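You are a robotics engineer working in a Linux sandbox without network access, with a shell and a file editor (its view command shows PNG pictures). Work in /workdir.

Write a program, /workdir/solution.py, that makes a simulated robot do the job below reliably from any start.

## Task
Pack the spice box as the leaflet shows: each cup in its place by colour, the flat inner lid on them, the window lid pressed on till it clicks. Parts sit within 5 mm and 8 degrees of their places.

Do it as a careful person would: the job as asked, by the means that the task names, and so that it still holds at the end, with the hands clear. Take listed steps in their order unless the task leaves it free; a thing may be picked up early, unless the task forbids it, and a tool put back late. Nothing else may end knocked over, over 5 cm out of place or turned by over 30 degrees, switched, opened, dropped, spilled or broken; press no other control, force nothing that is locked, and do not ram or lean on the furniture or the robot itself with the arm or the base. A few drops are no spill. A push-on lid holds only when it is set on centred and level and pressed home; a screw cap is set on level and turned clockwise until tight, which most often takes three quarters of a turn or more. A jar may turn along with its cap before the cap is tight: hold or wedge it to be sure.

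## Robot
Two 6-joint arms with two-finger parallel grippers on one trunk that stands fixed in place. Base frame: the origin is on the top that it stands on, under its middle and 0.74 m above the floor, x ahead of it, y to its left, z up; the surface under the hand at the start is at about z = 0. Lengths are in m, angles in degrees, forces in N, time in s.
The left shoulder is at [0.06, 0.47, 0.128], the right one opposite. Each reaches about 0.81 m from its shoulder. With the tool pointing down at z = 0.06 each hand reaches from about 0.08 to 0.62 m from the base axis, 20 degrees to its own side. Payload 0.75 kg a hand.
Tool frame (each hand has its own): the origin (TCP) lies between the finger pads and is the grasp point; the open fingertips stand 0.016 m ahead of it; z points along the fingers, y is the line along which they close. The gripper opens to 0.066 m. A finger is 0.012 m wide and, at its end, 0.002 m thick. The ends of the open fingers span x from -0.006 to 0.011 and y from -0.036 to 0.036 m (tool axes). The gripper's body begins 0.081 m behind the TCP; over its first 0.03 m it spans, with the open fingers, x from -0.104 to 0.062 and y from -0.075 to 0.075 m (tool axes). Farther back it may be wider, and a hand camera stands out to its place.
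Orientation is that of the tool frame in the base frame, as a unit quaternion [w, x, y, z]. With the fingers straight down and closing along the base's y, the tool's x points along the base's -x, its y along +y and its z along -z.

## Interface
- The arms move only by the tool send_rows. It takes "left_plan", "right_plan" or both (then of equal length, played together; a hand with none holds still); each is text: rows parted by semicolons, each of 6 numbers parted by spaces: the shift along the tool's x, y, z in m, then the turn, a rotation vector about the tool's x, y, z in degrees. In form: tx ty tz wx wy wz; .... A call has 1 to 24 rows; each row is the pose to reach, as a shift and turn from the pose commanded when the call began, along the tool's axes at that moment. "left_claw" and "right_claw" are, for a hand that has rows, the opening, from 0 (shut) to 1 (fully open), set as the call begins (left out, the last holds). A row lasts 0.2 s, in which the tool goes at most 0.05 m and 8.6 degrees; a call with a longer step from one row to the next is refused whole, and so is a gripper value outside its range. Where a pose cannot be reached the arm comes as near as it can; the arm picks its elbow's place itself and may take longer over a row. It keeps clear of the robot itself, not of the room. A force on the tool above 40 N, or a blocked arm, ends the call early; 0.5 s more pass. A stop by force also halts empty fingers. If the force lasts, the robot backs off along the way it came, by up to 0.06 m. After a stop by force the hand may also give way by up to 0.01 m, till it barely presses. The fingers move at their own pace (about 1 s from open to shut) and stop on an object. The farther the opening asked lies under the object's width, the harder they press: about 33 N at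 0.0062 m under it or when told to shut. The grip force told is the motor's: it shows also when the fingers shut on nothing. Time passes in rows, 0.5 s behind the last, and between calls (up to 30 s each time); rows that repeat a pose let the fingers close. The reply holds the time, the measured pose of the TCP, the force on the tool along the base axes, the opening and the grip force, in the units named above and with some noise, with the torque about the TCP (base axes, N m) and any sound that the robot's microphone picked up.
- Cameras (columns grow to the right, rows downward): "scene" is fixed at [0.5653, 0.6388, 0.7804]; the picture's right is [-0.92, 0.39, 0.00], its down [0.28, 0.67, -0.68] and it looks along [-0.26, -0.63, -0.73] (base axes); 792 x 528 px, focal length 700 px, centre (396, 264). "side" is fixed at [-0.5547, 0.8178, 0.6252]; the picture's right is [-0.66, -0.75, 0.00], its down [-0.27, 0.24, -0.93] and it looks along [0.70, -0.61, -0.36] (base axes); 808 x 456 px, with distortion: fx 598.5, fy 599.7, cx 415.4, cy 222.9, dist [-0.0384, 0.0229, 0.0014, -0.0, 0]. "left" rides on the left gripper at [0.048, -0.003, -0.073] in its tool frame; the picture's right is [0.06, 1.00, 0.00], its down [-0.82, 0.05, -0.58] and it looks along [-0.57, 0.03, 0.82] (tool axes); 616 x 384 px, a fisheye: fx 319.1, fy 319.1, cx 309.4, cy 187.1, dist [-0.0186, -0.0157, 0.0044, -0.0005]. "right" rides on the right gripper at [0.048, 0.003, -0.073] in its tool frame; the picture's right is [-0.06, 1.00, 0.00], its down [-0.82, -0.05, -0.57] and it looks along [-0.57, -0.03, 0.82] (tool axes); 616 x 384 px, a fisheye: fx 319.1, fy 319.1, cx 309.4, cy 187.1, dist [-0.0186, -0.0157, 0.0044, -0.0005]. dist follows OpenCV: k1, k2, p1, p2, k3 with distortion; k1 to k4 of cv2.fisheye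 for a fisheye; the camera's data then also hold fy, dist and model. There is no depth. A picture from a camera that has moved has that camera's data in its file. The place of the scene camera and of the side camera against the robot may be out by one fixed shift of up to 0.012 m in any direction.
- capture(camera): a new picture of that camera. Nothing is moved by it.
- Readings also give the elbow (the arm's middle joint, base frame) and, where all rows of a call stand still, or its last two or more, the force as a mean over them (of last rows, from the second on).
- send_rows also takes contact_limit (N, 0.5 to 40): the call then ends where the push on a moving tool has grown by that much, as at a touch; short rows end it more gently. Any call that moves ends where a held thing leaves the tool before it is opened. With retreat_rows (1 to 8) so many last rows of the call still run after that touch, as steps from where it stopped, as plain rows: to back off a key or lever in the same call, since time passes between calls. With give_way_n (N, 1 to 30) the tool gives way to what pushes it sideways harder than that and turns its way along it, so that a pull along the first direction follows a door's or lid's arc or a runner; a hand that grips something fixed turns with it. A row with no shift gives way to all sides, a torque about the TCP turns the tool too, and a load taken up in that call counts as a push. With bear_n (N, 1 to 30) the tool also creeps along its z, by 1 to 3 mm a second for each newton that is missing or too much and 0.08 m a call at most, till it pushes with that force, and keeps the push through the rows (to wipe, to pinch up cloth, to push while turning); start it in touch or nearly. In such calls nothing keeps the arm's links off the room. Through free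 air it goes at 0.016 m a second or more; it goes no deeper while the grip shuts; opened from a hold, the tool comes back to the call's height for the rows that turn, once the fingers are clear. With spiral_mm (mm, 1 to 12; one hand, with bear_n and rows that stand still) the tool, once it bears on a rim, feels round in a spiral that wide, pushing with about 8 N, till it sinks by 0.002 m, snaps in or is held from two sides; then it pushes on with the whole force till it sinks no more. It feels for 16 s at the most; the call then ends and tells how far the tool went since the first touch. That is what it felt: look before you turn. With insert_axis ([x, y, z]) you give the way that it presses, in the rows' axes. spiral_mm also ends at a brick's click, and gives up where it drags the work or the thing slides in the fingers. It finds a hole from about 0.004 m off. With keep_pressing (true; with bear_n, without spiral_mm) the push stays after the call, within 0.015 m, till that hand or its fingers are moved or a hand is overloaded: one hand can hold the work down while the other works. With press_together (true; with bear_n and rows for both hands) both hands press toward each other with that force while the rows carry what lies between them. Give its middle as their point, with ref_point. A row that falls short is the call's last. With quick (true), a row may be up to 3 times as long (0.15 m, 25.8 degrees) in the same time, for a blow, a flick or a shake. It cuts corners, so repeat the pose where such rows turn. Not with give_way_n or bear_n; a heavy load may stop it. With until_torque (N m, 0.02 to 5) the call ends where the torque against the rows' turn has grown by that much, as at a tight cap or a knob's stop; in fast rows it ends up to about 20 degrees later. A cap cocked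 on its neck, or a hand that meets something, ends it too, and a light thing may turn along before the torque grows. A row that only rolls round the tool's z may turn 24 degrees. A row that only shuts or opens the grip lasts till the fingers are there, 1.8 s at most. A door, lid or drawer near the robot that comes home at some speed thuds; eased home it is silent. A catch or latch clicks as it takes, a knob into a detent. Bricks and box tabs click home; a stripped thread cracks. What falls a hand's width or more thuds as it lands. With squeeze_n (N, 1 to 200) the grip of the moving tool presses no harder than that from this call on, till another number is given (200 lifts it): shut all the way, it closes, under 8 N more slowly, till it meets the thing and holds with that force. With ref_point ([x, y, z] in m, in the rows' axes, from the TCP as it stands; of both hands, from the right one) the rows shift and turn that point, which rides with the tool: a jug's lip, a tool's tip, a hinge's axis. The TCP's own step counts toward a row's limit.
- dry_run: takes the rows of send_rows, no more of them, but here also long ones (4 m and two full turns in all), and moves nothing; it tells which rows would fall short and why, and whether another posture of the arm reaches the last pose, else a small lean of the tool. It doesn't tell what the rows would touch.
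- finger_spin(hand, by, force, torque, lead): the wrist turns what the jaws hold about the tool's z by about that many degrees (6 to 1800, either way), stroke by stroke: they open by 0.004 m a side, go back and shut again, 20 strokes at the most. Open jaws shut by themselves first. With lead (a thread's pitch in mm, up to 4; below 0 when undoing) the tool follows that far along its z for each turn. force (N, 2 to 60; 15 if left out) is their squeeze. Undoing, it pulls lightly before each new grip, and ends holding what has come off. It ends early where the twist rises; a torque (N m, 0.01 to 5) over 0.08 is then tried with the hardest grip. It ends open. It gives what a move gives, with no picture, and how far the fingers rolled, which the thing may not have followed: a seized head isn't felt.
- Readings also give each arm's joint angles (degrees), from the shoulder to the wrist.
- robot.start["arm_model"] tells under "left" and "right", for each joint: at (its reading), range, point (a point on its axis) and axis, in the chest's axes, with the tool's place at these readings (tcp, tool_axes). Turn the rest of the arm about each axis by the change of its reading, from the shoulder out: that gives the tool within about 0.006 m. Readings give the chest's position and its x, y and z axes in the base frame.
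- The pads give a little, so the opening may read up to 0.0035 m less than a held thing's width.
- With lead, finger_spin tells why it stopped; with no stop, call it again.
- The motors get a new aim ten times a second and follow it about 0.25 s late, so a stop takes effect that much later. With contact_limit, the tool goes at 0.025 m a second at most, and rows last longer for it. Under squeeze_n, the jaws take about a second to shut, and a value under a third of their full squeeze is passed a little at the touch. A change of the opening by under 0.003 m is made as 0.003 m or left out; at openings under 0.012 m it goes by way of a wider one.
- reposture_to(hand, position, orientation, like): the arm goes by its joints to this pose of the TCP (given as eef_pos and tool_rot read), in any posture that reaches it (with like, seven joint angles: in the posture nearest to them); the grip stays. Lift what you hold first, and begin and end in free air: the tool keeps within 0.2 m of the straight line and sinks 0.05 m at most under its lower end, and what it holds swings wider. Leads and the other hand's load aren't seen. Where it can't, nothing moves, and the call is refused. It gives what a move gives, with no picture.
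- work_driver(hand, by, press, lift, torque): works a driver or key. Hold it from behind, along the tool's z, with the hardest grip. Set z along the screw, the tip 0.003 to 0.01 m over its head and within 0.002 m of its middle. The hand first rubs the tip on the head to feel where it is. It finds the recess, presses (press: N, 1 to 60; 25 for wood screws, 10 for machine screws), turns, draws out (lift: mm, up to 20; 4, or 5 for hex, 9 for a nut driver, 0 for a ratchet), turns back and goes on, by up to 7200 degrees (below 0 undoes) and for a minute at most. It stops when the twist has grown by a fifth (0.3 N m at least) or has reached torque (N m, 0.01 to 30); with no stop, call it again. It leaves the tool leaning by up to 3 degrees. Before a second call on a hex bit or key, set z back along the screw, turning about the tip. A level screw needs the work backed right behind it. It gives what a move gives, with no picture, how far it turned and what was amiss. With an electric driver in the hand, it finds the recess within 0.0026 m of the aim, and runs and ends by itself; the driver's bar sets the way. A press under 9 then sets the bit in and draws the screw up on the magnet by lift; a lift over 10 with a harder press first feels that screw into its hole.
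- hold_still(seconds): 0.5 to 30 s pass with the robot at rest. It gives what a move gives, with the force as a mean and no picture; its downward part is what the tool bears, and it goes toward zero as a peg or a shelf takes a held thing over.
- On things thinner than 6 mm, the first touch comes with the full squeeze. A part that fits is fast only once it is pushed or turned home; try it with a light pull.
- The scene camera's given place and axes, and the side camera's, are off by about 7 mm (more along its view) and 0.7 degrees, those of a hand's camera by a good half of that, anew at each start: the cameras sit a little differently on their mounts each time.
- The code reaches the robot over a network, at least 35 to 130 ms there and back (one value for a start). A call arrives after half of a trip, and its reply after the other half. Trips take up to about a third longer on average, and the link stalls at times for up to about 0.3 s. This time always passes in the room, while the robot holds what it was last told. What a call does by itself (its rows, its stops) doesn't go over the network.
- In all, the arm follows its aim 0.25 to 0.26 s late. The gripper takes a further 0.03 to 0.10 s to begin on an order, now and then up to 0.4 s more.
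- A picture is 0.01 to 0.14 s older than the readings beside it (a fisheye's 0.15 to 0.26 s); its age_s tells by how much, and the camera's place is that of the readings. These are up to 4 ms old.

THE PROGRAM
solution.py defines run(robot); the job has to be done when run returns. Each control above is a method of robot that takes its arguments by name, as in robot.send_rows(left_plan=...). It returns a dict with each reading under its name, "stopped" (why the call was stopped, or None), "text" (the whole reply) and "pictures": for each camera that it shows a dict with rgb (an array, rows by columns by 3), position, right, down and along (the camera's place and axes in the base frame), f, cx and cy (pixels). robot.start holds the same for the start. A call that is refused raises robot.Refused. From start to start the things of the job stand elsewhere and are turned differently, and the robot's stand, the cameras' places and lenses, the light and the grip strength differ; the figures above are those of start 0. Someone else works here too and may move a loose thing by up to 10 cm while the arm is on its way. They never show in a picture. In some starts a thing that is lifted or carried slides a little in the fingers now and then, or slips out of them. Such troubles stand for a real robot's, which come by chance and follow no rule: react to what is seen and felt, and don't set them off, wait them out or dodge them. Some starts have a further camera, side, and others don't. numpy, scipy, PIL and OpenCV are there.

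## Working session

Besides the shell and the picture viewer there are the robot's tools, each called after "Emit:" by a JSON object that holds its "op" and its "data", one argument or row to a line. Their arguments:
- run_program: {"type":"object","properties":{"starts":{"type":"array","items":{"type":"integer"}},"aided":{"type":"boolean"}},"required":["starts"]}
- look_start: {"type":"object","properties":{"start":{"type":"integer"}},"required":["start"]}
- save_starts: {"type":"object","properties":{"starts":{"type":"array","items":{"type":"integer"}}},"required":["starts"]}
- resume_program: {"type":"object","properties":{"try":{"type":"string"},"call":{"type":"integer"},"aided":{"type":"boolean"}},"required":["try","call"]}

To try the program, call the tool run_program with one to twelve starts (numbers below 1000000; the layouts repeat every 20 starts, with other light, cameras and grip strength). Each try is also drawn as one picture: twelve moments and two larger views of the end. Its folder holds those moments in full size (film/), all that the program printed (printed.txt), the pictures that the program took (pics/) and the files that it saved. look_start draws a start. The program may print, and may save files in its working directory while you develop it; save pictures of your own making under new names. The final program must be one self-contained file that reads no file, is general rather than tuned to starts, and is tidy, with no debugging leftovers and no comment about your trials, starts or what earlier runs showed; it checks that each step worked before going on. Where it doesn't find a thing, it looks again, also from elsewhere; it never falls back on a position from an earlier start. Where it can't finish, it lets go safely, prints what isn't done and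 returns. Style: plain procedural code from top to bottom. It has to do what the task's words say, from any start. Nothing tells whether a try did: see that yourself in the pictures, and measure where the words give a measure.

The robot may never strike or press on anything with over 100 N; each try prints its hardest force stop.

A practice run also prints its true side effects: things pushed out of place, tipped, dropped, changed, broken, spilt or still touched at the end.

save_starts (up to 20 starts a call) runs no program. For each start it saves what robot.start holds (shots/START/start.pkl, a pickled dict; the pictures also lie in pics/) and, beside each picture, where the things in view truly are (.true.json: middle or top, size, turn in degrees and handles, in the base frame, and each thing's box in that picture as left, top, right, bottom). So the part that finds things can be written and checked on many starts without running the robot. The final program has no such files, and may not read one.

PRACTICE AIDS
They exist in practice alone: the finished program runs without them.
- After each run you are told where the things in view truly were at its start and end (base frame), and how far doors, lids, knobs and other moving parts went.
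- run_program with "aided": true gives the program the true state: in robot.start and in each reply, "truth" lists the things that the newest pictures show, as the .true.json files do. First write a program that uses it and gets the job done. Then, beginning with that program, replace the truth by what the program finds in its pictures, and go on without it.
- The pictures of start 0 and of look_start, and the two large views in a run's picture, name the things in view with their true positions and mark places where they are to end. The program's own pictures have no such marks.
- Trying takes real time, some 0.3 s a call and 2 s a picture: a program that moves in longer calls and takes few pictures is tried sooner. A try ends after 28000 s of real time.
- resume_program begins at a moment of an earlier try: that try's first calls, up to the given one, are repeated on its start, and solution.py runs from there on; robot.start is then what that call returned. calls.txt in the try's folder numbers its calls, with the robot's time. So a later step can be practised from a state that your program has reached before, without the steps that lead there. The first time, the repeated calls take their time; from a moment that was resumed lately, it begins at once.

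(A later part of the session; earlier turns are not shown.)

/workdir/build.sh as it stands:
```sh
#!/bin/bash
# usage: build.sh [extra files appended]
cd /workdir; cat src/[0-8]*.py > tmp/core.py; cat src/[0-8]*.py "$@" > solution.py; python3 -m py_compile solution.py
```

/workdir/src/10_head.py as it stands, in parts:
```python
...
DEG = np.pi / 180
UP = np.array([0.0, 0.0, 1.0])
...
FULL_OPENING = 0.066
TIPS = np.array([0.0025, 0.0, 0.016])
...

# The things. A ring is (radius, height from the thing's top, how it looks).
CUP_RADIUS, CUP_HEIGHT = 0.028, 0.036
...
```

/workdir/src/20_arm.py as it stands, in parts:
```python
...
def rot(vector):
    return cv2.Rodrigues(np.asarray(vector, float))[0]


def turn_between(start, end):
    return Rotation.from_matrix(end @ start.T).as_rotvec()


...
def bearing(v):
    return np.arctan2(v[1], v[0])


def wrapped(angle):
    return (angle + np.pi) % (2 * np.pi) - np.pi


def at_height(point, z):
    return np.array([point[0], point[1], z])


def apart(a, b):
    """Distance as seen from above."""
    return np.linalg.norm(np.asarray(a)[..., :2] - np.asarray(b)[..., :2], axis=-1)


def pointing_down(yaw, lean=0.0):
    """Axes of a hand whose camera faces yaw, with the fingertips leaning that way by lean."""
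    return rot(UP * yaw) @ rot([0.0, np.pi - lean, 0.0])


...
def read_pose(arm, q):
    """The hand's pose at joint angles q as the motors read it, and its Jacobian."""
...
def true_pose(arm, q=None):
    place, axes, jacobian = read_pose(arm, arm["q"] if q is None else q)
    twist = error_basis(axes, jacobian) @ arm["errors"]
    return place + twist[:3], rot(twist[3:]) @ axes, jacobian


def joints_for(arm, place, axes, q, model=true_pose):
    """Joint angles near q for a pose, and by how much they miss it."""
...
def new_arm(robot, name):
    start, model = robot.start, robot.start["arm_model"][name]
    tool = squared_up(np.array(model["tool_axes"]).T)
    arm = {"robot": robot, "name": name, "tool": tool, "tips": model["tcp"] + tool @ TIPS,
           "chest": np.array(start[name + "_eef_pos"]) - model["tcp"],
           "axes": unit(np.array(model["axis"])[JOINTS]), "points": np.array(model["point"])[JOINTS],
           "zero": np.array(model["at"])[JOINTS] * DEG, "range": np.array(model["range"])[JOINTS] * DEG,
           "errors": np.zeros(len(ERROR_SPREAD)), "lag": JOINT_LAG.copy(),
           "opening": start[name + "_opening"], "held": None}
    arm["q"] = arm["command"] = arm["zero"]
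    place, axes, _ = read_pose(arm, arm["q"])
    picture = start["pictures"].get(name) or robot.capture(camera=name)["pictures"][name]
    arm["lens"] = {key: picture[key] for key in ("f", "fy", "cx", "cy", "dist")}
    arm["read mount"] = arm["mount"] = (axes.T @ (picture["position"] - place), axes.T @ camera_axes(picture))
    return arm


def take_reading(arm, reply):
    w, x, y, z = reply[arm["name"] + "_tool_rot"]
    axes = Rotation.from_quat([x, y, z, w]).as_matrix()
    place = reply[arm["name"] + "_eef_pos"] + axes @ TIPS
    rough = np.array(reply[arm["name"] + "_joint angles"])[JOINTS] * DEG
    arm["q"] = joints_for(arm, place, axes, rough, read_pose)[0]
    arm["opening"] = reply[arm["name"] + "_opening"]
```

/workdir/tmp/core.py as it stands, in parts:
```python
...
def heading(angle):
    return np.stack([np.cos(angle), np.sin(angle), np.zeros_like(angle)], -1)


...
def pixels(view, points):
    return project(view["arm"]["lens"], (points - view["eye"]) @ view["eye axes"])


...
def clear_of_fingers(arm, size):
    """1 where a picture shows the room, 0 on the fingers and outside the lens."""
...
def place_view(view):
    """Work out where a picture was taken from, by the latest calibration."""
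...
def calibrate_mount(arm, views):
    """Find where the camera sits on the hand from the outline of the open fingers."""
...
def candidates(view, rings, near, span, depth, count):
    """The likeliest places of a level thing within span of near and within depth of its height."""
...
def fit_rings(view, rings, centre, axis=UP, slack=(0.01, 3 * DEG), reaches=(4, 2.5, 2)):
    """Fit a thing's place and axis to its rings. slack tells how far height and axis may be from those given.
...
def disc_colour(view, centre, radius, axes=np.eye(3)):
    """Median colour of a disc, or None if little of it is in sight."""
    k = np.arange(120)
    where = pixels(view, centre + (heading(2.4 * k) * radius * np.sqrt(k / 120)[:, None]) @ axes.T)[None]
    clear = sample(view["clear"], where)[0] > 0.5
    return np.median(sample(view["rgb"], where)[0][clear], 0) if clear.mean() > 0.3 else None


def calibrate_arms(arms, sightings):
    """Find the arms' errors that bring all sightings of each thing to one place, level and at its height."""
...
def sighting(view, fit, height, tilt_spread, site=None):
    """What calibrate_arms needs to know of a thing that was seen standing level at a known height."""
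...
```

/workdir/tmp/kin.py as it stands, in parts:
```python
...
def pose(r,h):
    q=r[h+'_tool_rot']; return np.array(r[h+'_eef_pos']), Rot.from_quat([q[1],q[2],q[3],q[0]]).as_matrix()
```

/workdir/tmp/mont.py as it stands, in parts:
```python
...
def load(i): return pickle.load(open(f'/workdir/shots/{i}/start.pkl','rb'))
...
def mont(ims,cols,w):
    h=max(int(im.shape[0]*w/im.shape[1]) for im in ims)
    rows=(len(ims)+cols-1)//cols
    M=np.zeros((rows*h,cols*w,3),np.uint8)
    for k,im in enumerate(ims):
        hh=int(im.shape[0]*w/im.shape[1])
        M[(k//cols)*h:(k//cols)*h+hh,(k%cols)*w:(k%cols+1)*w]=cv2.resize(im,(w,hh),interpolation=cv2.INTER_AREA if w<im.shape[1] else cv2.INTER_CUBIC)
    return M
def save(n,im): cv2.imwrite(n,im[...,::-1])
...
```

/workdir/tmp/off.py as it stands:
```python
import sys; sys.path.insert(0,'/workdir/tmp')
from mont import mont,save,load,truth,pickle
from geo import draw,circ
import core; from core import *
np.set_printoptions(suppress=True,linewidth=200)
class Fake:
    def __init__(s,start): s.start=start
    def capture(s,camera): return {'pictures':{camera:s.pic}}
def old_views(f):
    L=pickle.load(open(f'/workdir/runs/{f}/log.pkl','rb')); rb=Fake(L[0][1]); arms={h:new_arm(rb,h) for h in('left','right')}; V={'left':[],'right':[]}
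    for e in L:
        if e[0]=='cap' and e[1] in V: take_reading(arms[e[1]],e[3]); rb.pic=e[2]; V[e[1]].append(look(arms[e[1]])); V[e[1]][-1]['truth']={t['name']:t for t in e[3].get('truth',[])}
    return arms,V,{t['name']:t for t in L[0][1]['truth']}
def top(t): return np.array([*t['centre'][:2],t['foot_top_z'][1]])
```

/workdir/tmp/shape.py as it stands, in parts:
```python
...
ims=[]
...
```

```bash
cd /workdir; python3 - <<'E'
s=open('src/10_head.py').read()
s=s[:s.index('# The things.')].rstrip()+'''
# The least turn that a joint makes reliably, and how far such a turn may miss.
JOINT_STEP = np.array([0.15, 0.15, 0.2, 0.2, 0.2, 0.3]) * DEG
JOINT_SCATTER = 0.12 * DEG
HAND_LENGTH, WRIST_REACH = 0.216, (0.22, 0.568)
HAND_BODY = np.array([[x, y, z] for z in (-0.097, -0.15) for x, y in
                      ((-0.104, -0.03), (-0.104, 0.03), (0.062, -0.03), (0.062, 0.03), (0, -0.075), (0, 0.075))])
TRAVEL_HEIGHT = 0.1

# The things. A ring is (radius, height from the thing's top, how it looks).
# A thing is gripped where it is "width" wide, with the fingertips "depth" below its top.
CUP = {"rings": [(0.02735, 0.0, "bright")], "radius": 0.028, "height": 0.036, "width": 0.056, "depth": 0.008,
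       "squeeze": 20}
BOX = {"rings": [(0.0888, 0.0, "any")], "radius": 0.0895, "height": 0.048, "inside": 0.088, "floor": 0.002}
INNER_LID = {"rings": [(0.081, -0.0145, "rise"), (0.0856, -0.0145, "fall"), (0.0108, -0.002, "fall")],
             "radius": 0.0855, "height": 0.0165, "width": 0.0216, "depth": 0.009, "squeeze": 200}
WINDOW_LID = {"rings": [(0.0685, -0.0208, "rise"), (0.0778, -0.0208, "fall"), (0.0934, -0.0344, "fall"),
                        (0.0168, -0.001, "rise")],
              "radius": 0.093, "height": 0.049, "width": 0.033, "depth": 0.014, "squeeze": 200}
SHAPES = {"box": BOX, "inner lid": INNER_LID, "window lid": WINDOW_LID}
TRAY_FLOOR, TRAY_MARGIN, BOARD_TOP = 0.004, 0.07, 0.008
RING_RADIUS = 0.059

# The spices' colours as (log red/green, log green/blue, log brightness).
SPICES = {"turmeric": (0.22, 1.23, 4.96), "chilli": (1.20, 0.26, 4.38), "cardamom": (-0.23, 0.68, 4.70),
          "urad": (0.01, 0.09, 5.47), "mustard": (0.10, 0.04, 3.86), "masoor": (0.57, 0.68, 4.89),
          "cumin": (0.29, 0.43, 4.58)}
COLOUR_SPREAD = np.array([0.06, 0.09, 0.22])

# The leaflet leans back, facing the robot. Its axes: up the page, to the left, out of the page.
LEAFLET_AXES = Rotation.from_euler("y", -60 * DEG).as_matrix()
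LEAFLET_DISC = [(0.039, 0.0, "any")]
'''
open('src/10_head.py','w').write(s)
E
cat > src/40_move.py <<'E'


# ---------------------------------------------------------------- moving

def take_command(arm):
    """Give the arm a known command: the one under which it stays where it is."""
    arm["command"] = arm["q"] + arm["lag"].mean(0)
    place, axes, _ = read_pose(arm, arm["command"])
    x, y, z, w = Rotation.from_matrix(axes).as_quat().tolist()
    take_reading(arm, arm["robot"].reposture_to(hand=arm["name"], position=(place - axes @ TIPS).tolist(),
                                                orientation=[w, x, y, z],
                                                like=np.insert(arm["command"] / DEG, 2, 0.0).tolist()))


def send(arm, commands, opening=None, **options):
    """Play joint commands as rows. Returns the last reply; after a stop the remaining rows are dropped."""
    name = arm["name"]
    if opening is not None:
        options[name + "_claw"] = float(np.clip(opening / FULL_OPENING, 0, 1))
    for first in range(0, len(commands), 24):
        place, axes, _ = read_pose(arm, arm["command"])
        rows = []
        for q in commands[first:first + 24]:
            to, to_axes, _ = read_pose(arm, q)
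            shift = to - to_axes @ TIPS - place + axes @ TIPS
            rows.append(" ".join("%.5f" % v for v in np.r_[shift @ axes, turn_between(axes, to_axes) @ axes / DEG]))
        reply = arm["robot"].send_rows(**{name + "_plan": "; ".join(rows)}, **options)
        take_reading(arm, reply)
        arm["command"] = q
        if reply["stopped"]:
            take_command(arm)
            break
    return reply


def set_fingers(arm, opening, rows=3, **options):
    return send(arm, [arm["command"]] * rows, opening, **options)


def facing(arm, place, axes):
    """A hand's yaw, counted on from straight ahead of its shoulder as the wrist has to turn."""
    ahead = bearing(place - arm["shoulder"])
    return ahead + wrapped(bearing(axes[:, 1]) - np.pi / 2 - ahead)


def within_reach(arm, place, axes):
    stretch = np.linalg.norm(place - HAND_LENGTH * axes[:, 2] - arm["shoulder"])
    roll = facing(arm, place, axes) - bearing(place - arm["shoulder"])
    return WRIST_REACH[0] < stretch < WRIST_REACH[1] and abs(roll) < 150 * DEG


def joint_path(arm, waypoints, axes, speed):
    """Joint angles, row by row, that take the hand through waypoints, starting and ending gently."""
    start, start_axes, _ = true_pose(arm)
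    corners = np.vstack([start, waypoints])
    lengths = np.r_[0, np.cumsum(np.linalg.norm(np.diff(corners, axis=0), axis=1) + 1e-9)]
    swing = facing(arm, corners[-1], axes) - facing(arm, start, start_axes)
    tip = turn_between(start_axes, rot(-UP * swing) @ axes)
    rows = int(np.ceil(1.5 * max(lengths[-1] / (0.2 * speed), (abs(swing) + np.linalg.norm(tip)) / (6.5 * DEG))))
    path = [arm["q"]]
    for u in np.arange(1, rows + 1) / rows:
        s = u * u * (3 - 2 * u)
        place = np.array([np.interp(s * lengths[-1], lengths, column) for column in corners.T])
        path.append(joints_for(arm, place, rot(UP * swing * s) @ rot(tip * s) @ start_axes, path[-1])[0])
    return path[1:]


def follow(arm, path, free=True):
    """Play a joint path, leading each joint by as much as it will trail. Moves through free air refine that lead."""
    joints = np.arange(6)
    lead, mark, way = arm["command"] - arm["q"], arm["q"], np.zeros(6, int)
    moved = np.zeros(6, bool)
    commands = []
    for q in path:
        going = (np.abs(q - mark) > JOINT_STEP / 2) | (moved & ((q > mark) == way))
        way, mark, moved = np.where(going, q > mark, way), np.where(going, q, mark), moved | going
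        lead = np.where(going, arm["lag"][way, joints], lead)
        commands.append(mark + lead)
    reply = send(arm, commands + commands[-1:])
    if free and not reply["stopped"]:
        short = moved * np.clip(mark - arm["q"], -0.5 * DEG, 0.5 * DEG)
        arm["lag"] += 0.2 * short
        arm["lag"][way, joints] += 0.25 * short
    return not reply["stopped"]


def move(arm, waypoints, axes, speed=0.15, free=True):
    """Take the hand through waypoints. False if it was stopped on the way."""
    return follow(arm, joint_path(arm, waypoints, axes, speed), free)


def travel(arm, place, axes):
    """Take the hand to a pose over everything that stands on the table."""
    now, now_axes, _ = true_pose(arm)
    if now[2] < TRAVEL_HEIGHT - 0.02 and apart(now, place) > 0.02:
        move(arm, [at_height(now, TRAVEL_HEIGHT)], now_axes)
    above = at_height(place, max(place[2], min(true_pose(arm)[0][2], TRAVEL_HEIGHT)))
    return move(arm, [above, place], axes, 0.2)


def settle(arm, place, axes, tolerance=0.0012):
    """Nudge the hand onto a pose. Each joint that turns adds some scatter, so as few as possible are turned."""
    scale = np.r_[tolerance, tolerance, 1.5 * tolerance, 1 * DEG, 1 * DEG, 2 * DEG]
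    for _ in range(6):
        now, now_axes, jacobian = true_pose(arm)
        miss, jacobian = np.r_[place - now, turn_between(now_axes, axes)] / scale, jacobian / scale[:, None]
        if np.abs(miss).max() < 1:
            break
        nudges = []
        for choice in range(1, 64):
            turned = (choice >> np.arange(6)) & 1
            step = np.linalg.lstsq(jacobian * turned, miss, rcond=1e-6)[0]
            step = turned * np.copysign(np.maximum(np.abs(step), JOINT_STEP), step)
            nudges.append((np.sum((miss - jacobian @ step) ** 2) + np.sum((jacobian * turned * JOINT_SCATTER) ** 2),
                           choice, step))
        if not follow(arm, [arm["q"] + min(nudges)[2]]):
            return False
    return True
E
python3 - <<'E'
s=open('/workdir/src/20_arm.py').read()
s=s.replace('''    arm["q"] = arm["command"] = arm["zero"]
''','''    arm["q"] = arm["command"] = arm["zero"]
    arm["shoulder"] = arm["chest"] + arm["points"][1]
''')
open('/workdir/src/20_arm.py','w').write(s)
E
cat > src/50_find.py <<'E'


# ---------------------------------------------------------------- finding things

def shape_of(name):
    return SHAPES.get(name, CUP)


def colour_misfits(colour):
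    """How far a colour is from that of each spice."""
    r, g, b = np.log(colour + 10)
    return np.linalg.norm(([r - g, g - b, (r + g + b) / 3] - np.array(list(SPICES.values()))) / COLOUR_SPREAD, axis=1)


def round_things(view, rings, near, span, depth, count, sight=0.6):
    """The things with these rings that a picture shows, clearest first."""
    fits = [fit_rings(view, rings, centre, slack=(0.01, 5 * DEG))
            for centre in candidates(view, rings, near, span, depth, count)]
    things = []
    for fit in sorted(fits, key=lambda fit: -fit["match"] * (1 + fit["sight"])):
        if fit["match"] > 0.75 and fit["sight"] > sight and \
                all(apart(fit["centre"], other["centre"]) > 1.5 * rings[0][0] for other in things):
            things.append(fit)
    return things


def cups_in(view, near, span, depth=0.006, sight=0.6):
    """The cups that a picture shows, by the names of their spices."""
    cups = {}
    for fit in round_things(view, CUP["rings"], near, span, depth, int(3 + 100 * span), sight):
        colour = disc_colour(view, fit["centre"] - 0.004 * UP, 0.015)
        if colour is not None and colour_misfits(colour).min() < 5:
            cups.setdefault(list(SPICES)[colour_misfits(colour).argmin()], fit)
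    return cups


def locate(view, name, near, span=0.02, depth=0.006, sight=0.45):
    """One thing in a picture, or None."""
    if name in SPICES:
        return cups_in(view, near, span, depth, sight).get(name)
    return next(iter(round_things(view, SHAPES[name]["rings"], near, span, depth, 6, sight)), None)


def look_at(arm, target, yaw, distance, lean=-12 * DEG):
    """Aim the hand's camera at a point, from as near to the given side and distance as the arm reaches."""
    ahead = bearing(target - arm["shoulder"])
    for share in np.linspace(0, 1, 11):
        axes = pointing_down(yaw + share * wrapped(ahead - yaw), lean + share * 30 * DEG)
        place = target - axes @ (arm["mount"][0] + distance * arm["mount"][1][:, 2])
        place[2] = max(place[2], TRAVEL_HEIGHT + 0.02)
        if within_reach(arm, place, axes):
            travel(arm, place, axes)
            break
    return look(arm)


def leaflet_in(view):
    """The diagram that a picture of the leaflet shows: its middle, and its spices from the central one clockwise."""
    page = dict(view, eye=view["eye"] @ LEAFLET_AXES)
    page["eye axes"] = LEAFLET_AXES.T @ view["eye axes"]
    ahead = page["eye"] + 0.27 * page["eye axes"][:, 2]
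    discs = np.array([fit["centre"] for fit in round_things(page, LEAFLET_DISC, ahead, 0.18, 0.07, 30)])
    if len(discs) < len(SPICES):
        return None
    distances = np.linalg.norm(discs[:, None] - discs, axis=2)
    nearest = np.argsort(distances[np.sort(distances)[:, 6].argmin()])[:7]
    middle, ring = discs[nearest[0]], discs[nearest[1:]]
    if np.ptp(apart(ring, middle)) > 0.02:
        return None
    ring = sorted(ring, key=lambda disc: (30 * DEG - bearing(disc - middle)) % (2 * np.pi))
    colours = [disc_colour(page, disc, 0.034) for disc in [middle, *ring]]
    if any(colour is None for colour in colours):
        return None
    order = linear_sum_assignment([colour_misfits(colour) ** 2 for colour in colours])[1]
    return LEAFLET_AXES @ np.mean(ring, 0), [list(SPICES)[k] for k in order]


def read_leaflet(job):
    for x, y, distance in ((0.56, 0.16, 0.27), (0.56, 0.1, 0.3), (0.56, 0.22, 0.3), (0.59, 0.16, 0.27)):
        found = leaflet_in(look_at(job["left"], np.array([x, y, 0.11]), 0.0, distance, 20 * DEG))
        if found:
            job["leaflet"], job["order"] = found
            return
    raise RuntimeError("the leaflet could not be read")


def note_things(job, view, names, near, span, depth):
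    """Note where a picture shows things, and keep the sightings for the arms' calibration."""
    found = cups_in(view, at_height(near, CUP["height"] + TRAY_FLOOR), span, depth) if "cups" in names else {}
    for name in set(names) & set(SHAPES):
        found[name] = locate(view, name, at_height(near, rest_height(name)), span, depth, 0.6)
    for name, fit in found.items():
        if fit:
            job["places"][name] = fit["centre"]
            tilt_spread = 0.3 * DEG if name == "box" else 1 * DEG
            job["sightings"].append(sighting(view, fit, rest_height(name), tilt_spread, name))


def rest_height(name):
    return shape_of(name)["height"] + (TRAY_FLOOR if name in SPICES else 0.0 if name == "box" else BOARD_TOP)


def park(arm):
    """Take a hand out of the other one's way."""
    side = np.sign(arm["shoulder"][1])
    place = np.array([0.22, 0.26 * side, 0.2])
    if np.linalg.norm(true_pose(arm)[0] - place) > 0.03:
        travel(arm, place, pointing_down(-side * 30 * DEG, -8 * DEG))


def survey(job):
    """Look over the table with both hands, calibrating cameras and arms on what they see."""
    left, right = job["left"], job["right"]
    park(right)
    rounds = [(left, [("cups", 0.33, 0.2, 0, 0.3), ("cups", 0.33, 0.24, 35, 0.24), ("cups box", 0.33, 0.05, -80, 0.26),
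                      ("cups box", 0.33, 0.1, -40, 0.24)]),
              (right, [("box", 0.33, -0.07, 0, 0.28), ("cups box", 0.3, 0.02, 50, 0.26),
                       ("cups box", 0.3, 0.04, 100, 0.26)])]
    for arm, aims in rounds:
        views = [look_at(arm, np.array([x, y, 0.04]), yaw * DEG, distance) for _, x, y, yaw, distance in aims]
        if not calibrate_mount(arm, views):
            raise RuntimeError("the %s camera does not show its fingers" % arm["name"])
        earlier = len(job["sightings"])
        for depth in (0.025, 0.008):
            del job["sightings"][earlier:]
            for view, (names, x, y, _, _) in zip(views, aims):
                note_things(job, place_view(view), names.split(), np.array([x, y]), 0.22, depth)
            calibrate_arms([left, right], job["sightings"])
        if arm is left:
            read_leaflet(job)
        park(arm)
E
cat > tmp/dbg.py <<'E'


# ---- development wrapper
import pickle, time, traceback
np.set_printoptions(suppress=True, precision=4, linewidth=200)
LOG = []; TRUTH = {}; STATE = {"t": 0, "calls": 0}
class Spy:
    def __init__(s, robot):
        s.r = robot; s.start = robot.start; s.Refused = robot.Refused
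        for t in robot.start.get("truth") or []: TRUTH[t["name"]] = t
    def __getattr__(s, n):
        def call(**k):
            STATE["calls"] += 1
            r = getattr(s.r, n)(**k)
            for t in r.get("truth") or []: TRUTH[t["name"]] = t
            STATE["t"] = r.get("time", STATE["t"])
            if n != "capture":
                STATE["reply"] = r
                LOG.append((n, STATE["calls"], k, {a: b for a, b in r.items() if a not in ("pictures", "truth")}))
                extra = [l for l in r["text"].split("\n") if l and not l.startswith(("left_", "right_", "time", "chest", "truth"))]
                if extra or r["stopped"]: say(n, r["stopped"], extra)
            else: STATE["pic"] = list(r["pictures"].values())[0]["rgb"]
            return r
        return call
def say(*a): print("[%d %.0fs]" % (STATE["calls"], STATE["t"]), *a)
def true_top(name):
    for n, t in TRUTH.items():
        if name in n and "leaflet" not in n: return np.array([*t["centre"][:2], t["foot_top_z"][1]]), t["tilt"]
    return np.full(3, np.nan), 0
def slim(arm): return {k: (v.copy() if hasattr(v, "copy") else v) for k, v in arm.items() if k != "robot"}
_look = look
def look(arm):
    v = _look(arm)
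    LOG.append(("view", STATE["calls"], slim(arm), v["q"], np.asarray(STATE["pic"], np.uint8), dict(TRUTH), [f.name for f in traceback.extract_stack()[-5:-1]]))
    return v
_follow = follow
def follow(arm, path, free=True):
    q0, c0 = arm["q"], arm["command"]; r = _follow(arm, path, free)
    LOG.append(("follow", STATE["calls"], arm["name"], q0, c0, np.array(path), arm["q"], arm["command"], free, true_pose(arm)[0] - true_pose(arm, path[-1])[0], arm["lag"].copy()))
    return r
_locate = locate
def locate(view, name, near, *a, **k):
    f = _locate(view, name, near, *a, **k)
    if f: say("  see", view["arm"]["name"][0], name, f["centre"], "d", ((f["centre"] - near) * 1e3).round(1), "m%.2f s%.2f" % (f["match"], f["sight"]), "tilt", (f["axis"][:2] / DEG).round(1), *(("err", ((f["centre"] - true_top(name)[0]) * 1e3).round(1), true_top(name)[1]) if TRUTH else ()))
    else: say("  MISS", view["arm"]["name"][0], name, near, true_top(name) if TRUTH else "")
    return f
_run = run
def run(robot):
    t0 = time.process_time()
    try: _run(Spy(robot))
    finally:
        say("cpu %.0f" % (time.process_time() - t0), "pictures", sum(e[0] == "view" for e in LOG))
        pickle.dump(LOG, open("log.pkl", "wb"))
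E
cat > tmp/exp3.py <<'E'


def run(robot):
    job = {"left": new_arm(robot, "left"), "right": new_arm(robot, "right"), "places": {}, "sightings": []}
    for h in ("left","right"):
        p=true_pose(job[h])[0]; take_command(job[h]); say(h,true_pose(job[h])[0]-p)
    survey(job)
    say(job["order"], job["leaflet"], len(job["sightings"]))
    for n,p in job["places"].items(): say(n,p,p-true_top(n)[0])
    look(job["left"]); R=job["right"]
    for t,y,d in (((.38,-.4),0,.3),((.33,-.3),20,.22),((.43,-.48),-20,.22)):
        v=look_at(R,at_height(t,.03),y*DEG,d)
        for n in ("inner lid","window lid"): locate(v,n,at_height(t,rest_height(n)),.2)
E
./build.sh tmp/exp3.py tmp/dbg.py
```

```text
(no output)
```

Emit:
{"op": "run_program", "data": {
  "starts": [0,2],
  "aided": true
}}

```text
start 0: the program crashed; ended at 37 s after 20 calls; force stops 0; side effects: none; picture: runs/006_start0/film.png
truly, at the start (base frame, m): spice box middle [0.348, -0.064, 0.024], turned -91.0 degrees; turmeric cup middle [0.27, 0.101, 0.022], turned 89.0 degrees; chilli powder cup middle [0.35, 0.242, 0.022], turned 89.0 degrees; cardamom cup middle [0.423, 0.098, 0.022], turned 89.0 degrees; urad dal cup middle [0.272, 0.196, 0.022], turned 89.0 degrees; mustard seed cup middle [0.427, 0.288, 0.022], turned 89.0 degrees; masoor dal cup middle [0.348, 0.146, 0.022], turned 89.0 degrees; cumin cup middle [0.27, 0.309, 0.022], turned -167.0 degrees; flat inner lid middle [0.498, -0.465, 0.016], turned 94.0 degrees; window lid middle [0.364, -0.314, 0.033], turned 94.0 degrees; spice cup tray middle [0.347, 0.194, 0.006], turned -91.0 degrees; lid board middle [0.427, -0.386, 0.004], turned -86.0 degrees; spice box leaflet middle [0.615, 0.075, 0.133], turned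 -92.0 degrees; blue napkin middle [0.342, 0.469, 0.014], its own corners [[0.364, 0.5, 0.001], [0.417, 0.448, 0.002], [0.39, 0.417, 0.009], [0.25, 0.551, 0.001]], 33% lying open
truly, at the end (base frame, m): spice box middle [0.348, -0.064, 0.024], turned -91.0 degrees; turmeric cup middle [0.27, 0.101, 0.022], turned 89.0 degrees; chilli powder cup middle [0.35, 0.242, 0.022], turned 89.0 degrees; cardamom cup middle [0.423, 0.098, 0.022], turned 89.0 degrees; urad dal cup middle [0.272, 0.196, 0.022], turned 89.0 degrees; mustard seed cup middle [0.427, 0.288, 0.022], turned 89.0 degrees; masoor dal cup middle [0.348, 0.146, 0.022], turned 89.0 degrees; cumin cup middle [0.27, 0.309, 0.022], turned -167.0 degrees; flat inner lid middle [0.498, -0.465, 0.016], turned 94.0 degrees; window lid middle [0.364, -0.314, 0.033], turned 94.0 degrees; spice cup tray middle [0.347, 0.194, 0.006], turned -91.0 degrees; spice box leaflet middle [0.615, 0.075, 0.133], turned -92.0 degrees; lid board middle [0.427, -0.386, 0.004], turned -86.0 degrees; blue napkin middle [0.342, 0.469, 0.014], its own corners [[0.364, 0.5, 0.001], [0.417, 0.448, 0.002], [0.39, 0.417, 0.009], [0.25, 0.551, 0.001]], 33% lying open
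[1 1s] left [ 0.0004  0.0001 -0.0003]
[2 2s] right [ 0.0002 -0.0001 -0.0004]
[3 4s] send_rows None ["right joints allow a turn about the tool's z of: [150.0, -190.0]"]
[4 6s] send_rows None ["left joints allow a turn about the tool's z of: [220.0, -120.0]"]
[6 8s] send_rows None ["left joints allow a turn about the tool's z of: [250.0, -90.0]"]
[8 14s] send_rows None ["left joints allow a turn about the tool's z of: [150.0, -190.0]"]
[9 16s] send_rows None ["left joints allow a turn about the tool's z of: [150.0, -200.0]"]
[11 18s] send_rows None ["left joints allow a turn about the tool's z of: [190.0, -160.0]"]
[12 18s]   see l box [ 0.3572 -0.0553  0.0392] d [  27.2 -105.3   -8.8] m0.94 s1.00 tilt [-1.3 -2.8] err [ 9.2  8.7 -8.8] 0
[12 18s]   see l box [ 0.3564 -0.0549  0.0371] d [  26.4 -154.9  -10.9] m0.95 s0.61 tilt [-1.2 -3.4] err [  8.4   9.1 -10.9] 0
[12 18s]   see l box [ 0.3456 -0.0726  0.0465] d [  15.6 -122.6   -1.5] m0.96 s1.00 tilt [ 0.2 -0. ] err [-2.4 -8.6 -1.5] 0
[12 18s]   see l box [ 0.3464 -0.0713  0.0469] d [  16.4 -171.3   -1.1] m0.96 s0.61 tilt [ 0.3 -0.6] err [-1.6 -7.3 -1.1] 0
[13 30s] send_rows None ["left joints allow a turn about the tool's z of: [220.0, -120.0]"]
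[15 32s] send_rows None ["left joints allow a turn about the tool's z of: [230.0, -110.0]"]
[17 35s] send_rows None ["left joints allow a turn about the tool's z of: [220.0, -120.0]"]
[19 37s] send_rows None ["left joints allow a turn about the tool's z of: [220.0, -120.0]"]
[20 37s] cpu 11 pictures 8
Traceback (most recent call last):
  File "solution.py", line 712, in run
    try: _run(Spy(robot))
         ~~~~^^^^^^^^^^^^
  File "solution.py", line 656, in run
    survey(job)
    ~~~~~~^^^^^
  File "solution.py", line 648, in survey
    read_leaflet(job)
    ~~~~~~~~~~~~^^^^^
  File "solution.py", line 602, in read_leaflet
    raise RuntimeError("the leaflet could not be read")
RuntimeError: the leaflet could not be read

start 2: the program ran to its end; ended at 69 s after 29 calls; force stops 0; side effects: none; picture: runs/006_start2/film.png
truly, at the start (base frame, m): spice box middle [0.325, -0.021, 0.024], turned -179.0 degrees; turmeric cup middle [0.22, 0.155, 0.022], turned 90.0 degrees; chilli powder cup middle [0.297, 0.298, 0.022], turned 90.0 degrees; cardamom cup middle [0.373, 0.155, 0.022], turned 90.0 degrees; urad dal cup middle [0.22, 0.25, 0.022], turned 90.0 degrees; mustard seed cup middle [0.387, 0.345, 0.022], turned 86.0 degrees; masoor dal cup middle [0.297, 0.202, 0.022], turned 90.0 degrees; cumin cup middle [0.22, 0.345, 0.022], turned 90.0 degrees; flat inner lid middle [0.468, -0.476, 0.016], turned -144.0 degrees; window lid middle [0.28, -0.244, 0.033], turned 92.0 degrees; spice cup tray middle [0.295, 0.25, 0.006], turned -90.0 degrees; lid board middle [0.342, -0.318, 0.004], turned -88.0 degrees; spice box leaflet middle [0.57, 0.09, 0.133], turned -90.0 degrees; folded red t-shirt middle [0.112, -0.669, 0.031],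 turned -89.0 degrees; folded teal t-shirt middle [0.115, -0.665, 0.01], turned -91.0 degrees; blue napkin middle [0.293, 0.519, 0.014], its own corners [[0.314, 0.549, 0.001], [0.368, 0.497, 0.002], [0.34, 0.467, 0.009], [0.201, 0.601, 0.001]], 33% lying open
truly, at the end (base frame, m): spice box middle [0.325, -0.021, 0.024], turned -179.0 degrees; turmeric cup middle [0.22, 0.155, 0.022], turned 90.0 degrees; chilli powder cup middle [0.297, 0.298, 0.022], turned 90.0 degrees; cardamom cup middle [0.373, 0.155, 0.022], turned 90.0 degrees; urad dal cup middle [0.22, 0.25, 0.022], turned 90.0 degrees; mustard seed cup middle [0.387, 0.345, 0.022], turned 86.0 degrees; masoor dal cup middle [0.297, 0.202, 0.022], turned 90.0 degrees; cumin cup middle [0.22, 0.345, 0.022], turned 90.0 degrees; flat inner lid middle [0.468, -0.476, 0.016], turned -144.0 degrees; window lid middle [0.28, -0.244, 0.033], turned 92.0 degrees; lid board middle [0.342, -0.318, 0.004], turned -88.0 degrees; spice cup tray middle [0.295, 0.25, 0.006], turned -90.0 degrees; blue napkin middle [0.293, 0.519, 0.014], its own corners [[0.314, 0.549, 0.001], [0.368, 0.497, 0.002], [0.34, 0.467, 0.009], [0.201, 0.601, 0.001]], 33% lying open; folded red t-shirt middle [0.112, -0.669, 0.031], turned -89.0 degrees; folded teal t-shirt middle [0.115, -0.665, 0.01], turned -91.0 degrees; spice box leaflet middle [0.57, 0.09, 0.133], turned -90.0 degrees
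18 42s] send_rows None ["right joints allow a turn about the tool's z of: [160.0, -190.0]"]
[20 45s] send_rows None ["right joints allow a turn about the tool's z of: [200.0, -140.0]"]
[21 45s]   see r box [ 0.3233 -0.0201  0.047 ] d [-6.7 49.9 -1. ] m0.95 s0.80 tilt [ 2.3 -1.1] err [-1.7  0.9 -1. ] 0
[21 45s]   MISS r box [0.3   0.02  0.048] (array([ 0.325, -0.021,  0.048]), 0)
[21 45s]   see r box [ 0.3221 -0.0176  0.0465] d [ 22.1 -57.6  -1.5] m0.96 s0.81 tilt [ 1.2 -1.7] err [-2.9  3.4 -1.5] 0
[21 45s]   see r box [ 0.3295 -0.0249  0.0449] d [-0.5 45.1 -3.1] m0.75 s0.80 tilt [-3.4 -0.3] err [ 4.5 -3.9 -3.1] 0
[21 45s]   see r box [ 0.3329 -0.0239  0.0471] d [ 32.9 -43.9  -0.9] m0.98 s0.84 tilt [ 0.3 -0.1] err [ 7.9 -2.9 -0.9] 0
[21 45s]   see r box [ 0.3312 -0.0243  0.0467] d [ 31.2 -64.3  -1.3] m0.94 s0.80 tilt [-0.2 -0.2] err [ 6.2 -3.3 -1.3] 0
[22 55s] send_rows None ["right joints allow a turn about the tool's z of: [150.0, -190.0]"]
[22 55s] ['turmeric', 'chilli', 'cardamom', 'urad', 'mustard', 'masoor', 'cumin'] [0.5499 0.1635 0.1233] 22
[22 55s] turmeric [0.224  0.1541 0.0406] [ 0.004  -0.0009  0.0006]
[22 55s] masoor [0.3011 0.1976 0.0414] [ 0.0041 -0.0044  0.0014]
[22 55s] cardamom [0.3779 0.1524 0.04  ] [ 0.0049 -0.0026  0.    ]
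[22 55s] cumin [0.2222 0.3457 0.0397] [ 0.0022  0.0007 -0.0003]
[22 55s] urad [0.2209 0.2571 0.0342] [ 0.0009  0.0071 -0.0058]
[22 55s] mustard [0.3899 0.3459 0.0399] [ 0.0029  0.0009 -0.0001]
[22 55s] chilli [0.3001 0.2977 0.0412] [ 0.0031 -0.0003  0.0012]
[22 55s] box [ 0.3312 -0.0243  0.0467] [ 0.0062 -0.0033 -0.0013]
[24 58s] send_rows None ["right joints allow a turn about the tool's z of: [150.0, -190.0]"]
[25 58s]   see r inner lid [ 0.4653 -0.4783  0.0254] d [ 85.3 -78.3   0.9] m1.00 s0.87 tilt [ 0.3 -0. ] err [-2.7 -2.3  0.4] 0
[25 58s]   MISS r window lid [ 0.38  -0.4    0.057] (array([ 0.28 , -0.244,  0.057]), 0)
[26 62s] send_rows None ["right joints allow a turn about the tool's z of: [160.0, -180.0]"]
[27 62s]   MISS r inner lid [ 0.33   -0.3     0.0245] (array([ 0.468, -0.476,  0.025]), 0)
[27 62s]   MISS r window lid [ 0.33  -0.3    0.057] (array([ 0.28 , -0.244,  0.057]), 0)
[28 69s] send_rows None ["right joints allow a turn about the tool's z of: [150.0, -190.0]"]
[29 69s]   see r inner lid [ 0.4659 -0.4774  0.0261] d [35.9  2.6  1.6] m1.00 s0.87 tilt [0.7 0. ] err [-2.1 -1.4  1.1] 0
[29 69s]   MISS r window lid [ 0.43  -0.48   0.057] (array([ 0.28 , -0.244,  0.057]), 0)
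[29 69s] cpu 25 pictures 12
```

```bash
cd /workdir; sed -i 's/("left_", "right_", "time", "chest", "truth")/("left", "right", "time", "chest", "truth")/' tmp/dbg.py
cat >> tmp/off.py <<'E'
def log(run): return pickle.load(open(f'/workdir/runs/{run}/log.pkl','rb'))
def views(run,final=False):
    L=log(run); V=[]; last={e[2]['name']:e[2] for e in L if e[0]=='view'}
    for e in L:
        if e[0]!='view': continue
        arm=e[2]
        if final: arm=dict(arm,errors=last[arm['name']]['errors'],mount=last[arm['name']]['mount'])
        rgb=cv2.GaussianBlur(e[4].astype(np.float32),(0,0),.6)
        V.append(place_view({'arm':arm,'q':e[3],'rgb':rgb,'raw':e[4],'steel':rgb.min(2),'clear':clear_of_fingers(arm,rgb.shape[:2]),'truth':e[5],'call':e[1],'stack':e[6]}))
    return V
def ttop(v,name):
    for n,t in v['truth'].items():
        if name in n and 'leaflet' not in n: return top(t)
def ring_draw(im,v,rings,c,axis=UP,col=(255,0,0),k=1):
    for r,z,_ in rings:
        P=c+(heading(np.linspace(0,2*np.pi,48,endpoint=False))*r+UP*z)@rot(np.cross(UP,axis)).T
        for p in pixels(v,P): cv2.circle(im,(int((p[0]+.5)*k),int((p[1]+.5)*k)),1,col,-1)
    return im
E
cd tmp; python3 -c "
from off import *
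A=views('006_start0'); B=views('006_start2')
save('l.png',mont([v['raw'] for v in A[:6]+B[5:11]],3,500))"
```

```text
(no output)
```

View /workdir/tmp/l.png

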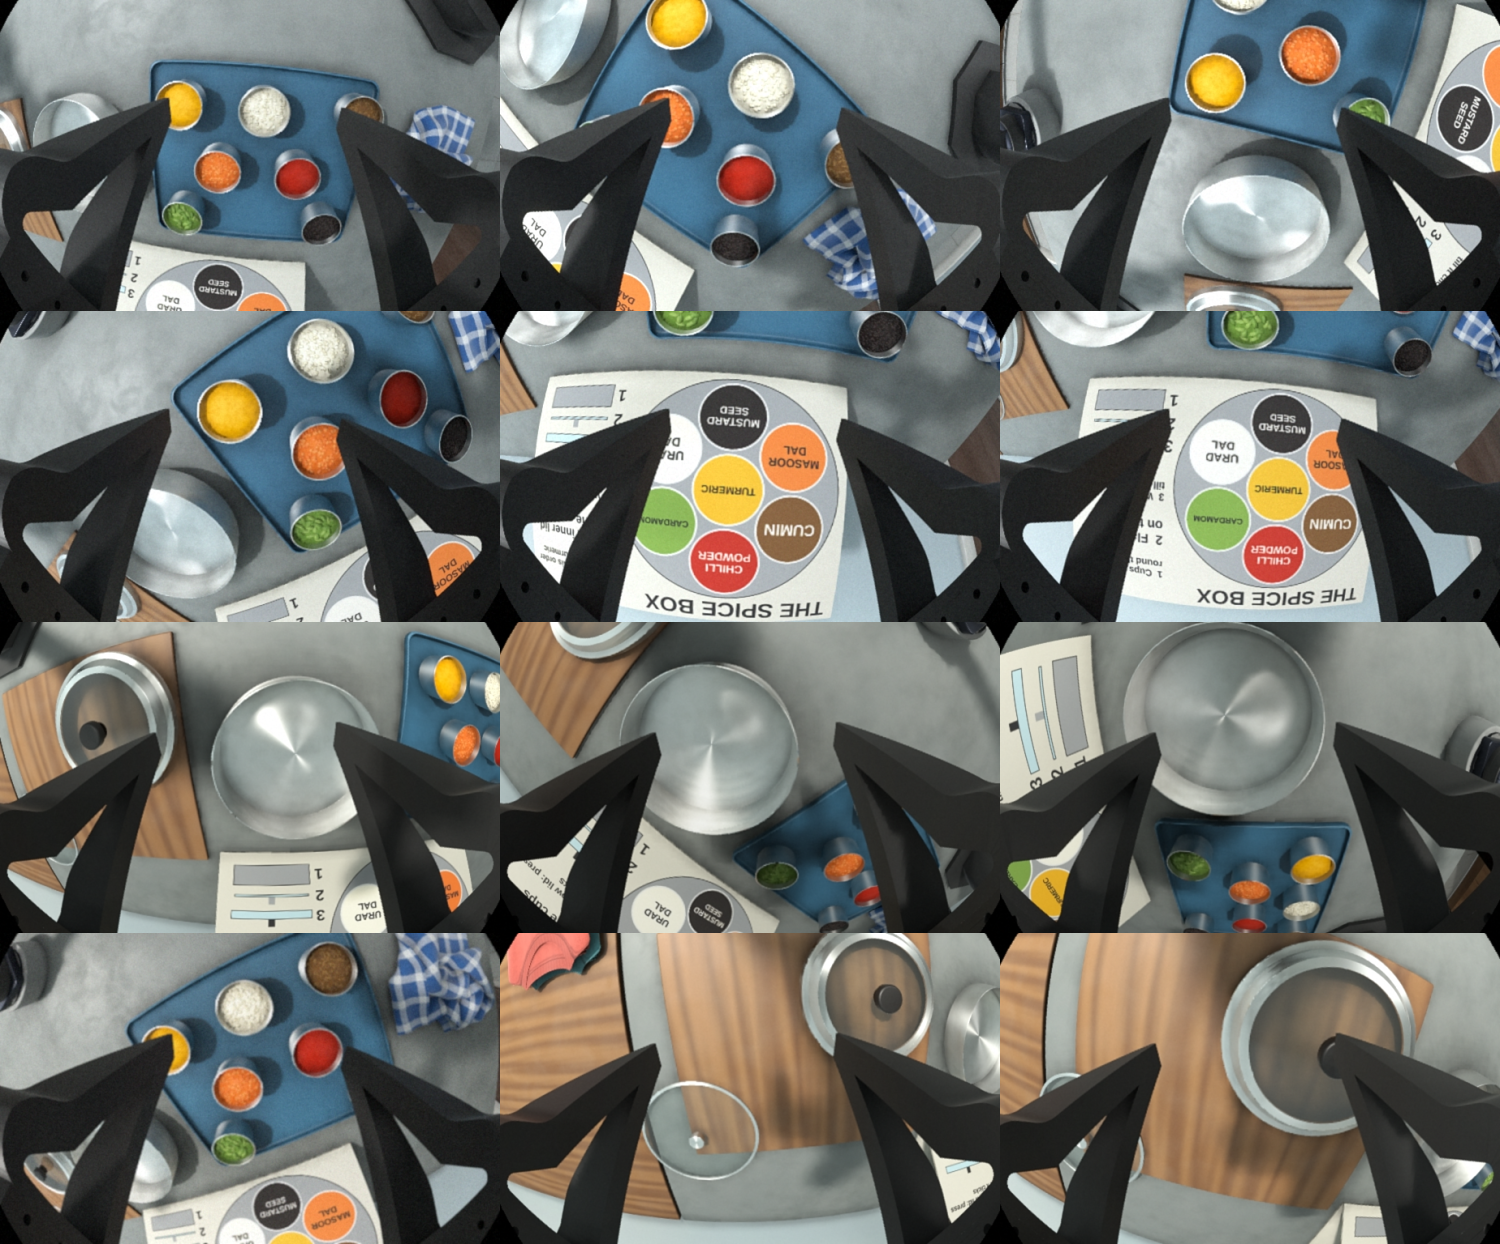

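```bash
cd /workdir/tmp; cat shape.py | head -50; cat > a.py <<'E'
from off import *
B=views('006_start2',True); ims=[]
for v in (B[5],B[9],B[10]):
    c=ttop(v,'window'); im=cv2.resize(v['raw'],None,fx=3,fy=3,interpolation=cv2.INTER_CUBIC)
    for k,p in enumerate(candidates(v,WINDOW_LID['rings'],c,.1,.006,3)+[c]):
        f=fit_rings(v,WINDOW_LID['rings'],p,slack=(.01,5*DEG)); print(((p-c)*1e3).round(1),((f['centre']-c)*1e3).round(1),(f['axis']/DEG)[:2].round(1),round(f['match'],2),round(f['sight'],2))
        if k==0: ring_draw(im,v,WINDOW_LID['rings'],f['centre'],f['axis'],k=3)
    x,y=np.clip(pixels(v,c-UP*.02)*3-400,0,[616*3-800,384*3-800]).astype(int); ims.append(im[y:y+800,x:x+800])
save('l.png',mont([ims[0],ims[2]],2,800))
E
python3 a.py
```

```text
from off import *
O=pickle.load(open('tmp/rv.pkl','rb'))
G={'spice box':[(.089,0,'any')],'window lid':[(.069,-.021,'rise')],'flat inner lid':[(.0855,-.0145,'fall'),(.0815,-.0145,'rise')]}
F={n:[] for n in G}
for V,T in O:
    arm=V[0]['arm']; S=[]
    for v in V:
        for n,t in T.items():
            if n.endswith('cup'):
                for c in candidates(v,CUP,top(t),.012,.004,1):
                    ft=fit_rings(v,CUP,c,slack=(.01,.5*DEG))
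                    if ft['match']>.9 and ft['sight']>.9: S.append(sighting(v,ft,.04,10*DEG,n))
    for v in V[:7]:
        ft=fit_rings(v,G['spice box'],candidates(v,G['spice box'],top(T['spice box']),.015,.008,1)[0]); S.append(sighting(v,ft,.048,.3*DEG,'box'))
    calibrate_arms([arm],S)
    for i,v in enumerate(V):
        place_view(v)
        for n,g in G.items():
            if np.linalg.norm(top(T[n])-v['eye'])>.4: continue
            for c in candidates(v,g,top(T[n]),.015,.008,1):
                ft=fit_rings(v,g,c)
                if ft['sight']>.45 and ft['match']>.7:
                    print(i,n,((ft['centre']-top(T[n]))*1000).round(1),(ft['axis'][:2]/DEG).round(1),round(ft['match'],2),round(ft['sight'],2),round(v['eye'][2],2)); F[n].append((v,ft))
ims=[]
rs=np.arange(0.004,.1,.0002); zs=np.arange(.006,-.054,-.0004)
for n in G:
    acc=np.zeros((len(zs),len(rs),3)); cnt=np.zeros((len(zs),len(rs),1))
    for v,ft in F[n]:
        R=rot(np.cross(UP,ft['axis']))
        for a in np.arange(0,6.28,.15):
            P=(rs[None,:,None]*heading(a)+zs[:,None,None]*UP)@R.T+ft['centre']; uv=pixels(v,P); t=unit(pixels(v,P+1e-4*heading(a-np.pi/2))-uv); nr=np.stack([t[...,1],-t[...,0]],-1)
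            I=[sample(v['steel'],uv+k*nr) for k in(-1.5,-.7,0,.7,1.5)]; w=sample(v['clear'],uv)[...,None]
            g=np.tanh((I[3]-I[1])/25); acc+=w*np.stack([g,np.tanh((2*I[2]-I[0]-I[4])/15),abs(g)],-1); cnt+=w
    A=acc/np.maximum(cnt,1)
    for k,nm,sg in((0,'rise',1),(0,'fall',-1),(1,'bright',1),(1,'dark',-1)):
        if k==1 and n!='spice box': continue
        a=A[...,k]*sg; r,c=np.nonzero((a==maximum_filter(a,(21,21)))&(a>.24)); print(n,nm,[(round(float(rs[j]),4),round(float(zs[i]),4),round(float(a[i,j]),2)) for i,j in zip(r,c)])
[ 2.6 -5.8 -3.4] [ 3.6 -7.7 -4.7] [-0.   0.4] 0.85 0.68
[-68.8 -68.8   6.8] [-68.6 -74.3   2.1] [-2.   1.1] 0.21 0.91
[ 25.  -60.4   6.8] [ 25.5 -58.9   8.4] [ 0.9 -0.4] 0.18 0.58
[0. 0. 0.] [ 2.2 -0.2  0.8] [-0.8  1.1] 0.42 0.69
[-0.4 -3.1 -3.6] [-1.1  0.5 -6.8] [0.3 0.1] 0.75 0.69
[-55.7 -84.1   3.6] [-55.  -83.5   6.9] [3.6 0.8] 0.11 0.55
[-26.   32.   -3.6] [-23.4  30.8  -3.6] [ 1.3 -1.1] 0.11 0.72
[0. 0. 0.] [-1.1  0.5 -7.2] [-0.1 -0.3] 0.71 0.7
[-0.7 -2.5 -5.1] [-0.4 -2.4 -6.3] [-0.1 -1.2] 0.7 0.77
[ -3.4 -17.1   6.8] [ -3.9 -16.4   7.3] [-0.9  0.2] 0.12 0.76
[-79.2  42.3  -3.4] [-79.9  43.3  -6.6] [-0.6 -1.2] 0.1 0.54
[0. 0. 0.] [-0.8 -2.6 -5.8] [-0.8 -1.6] 0.66 0.76
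```

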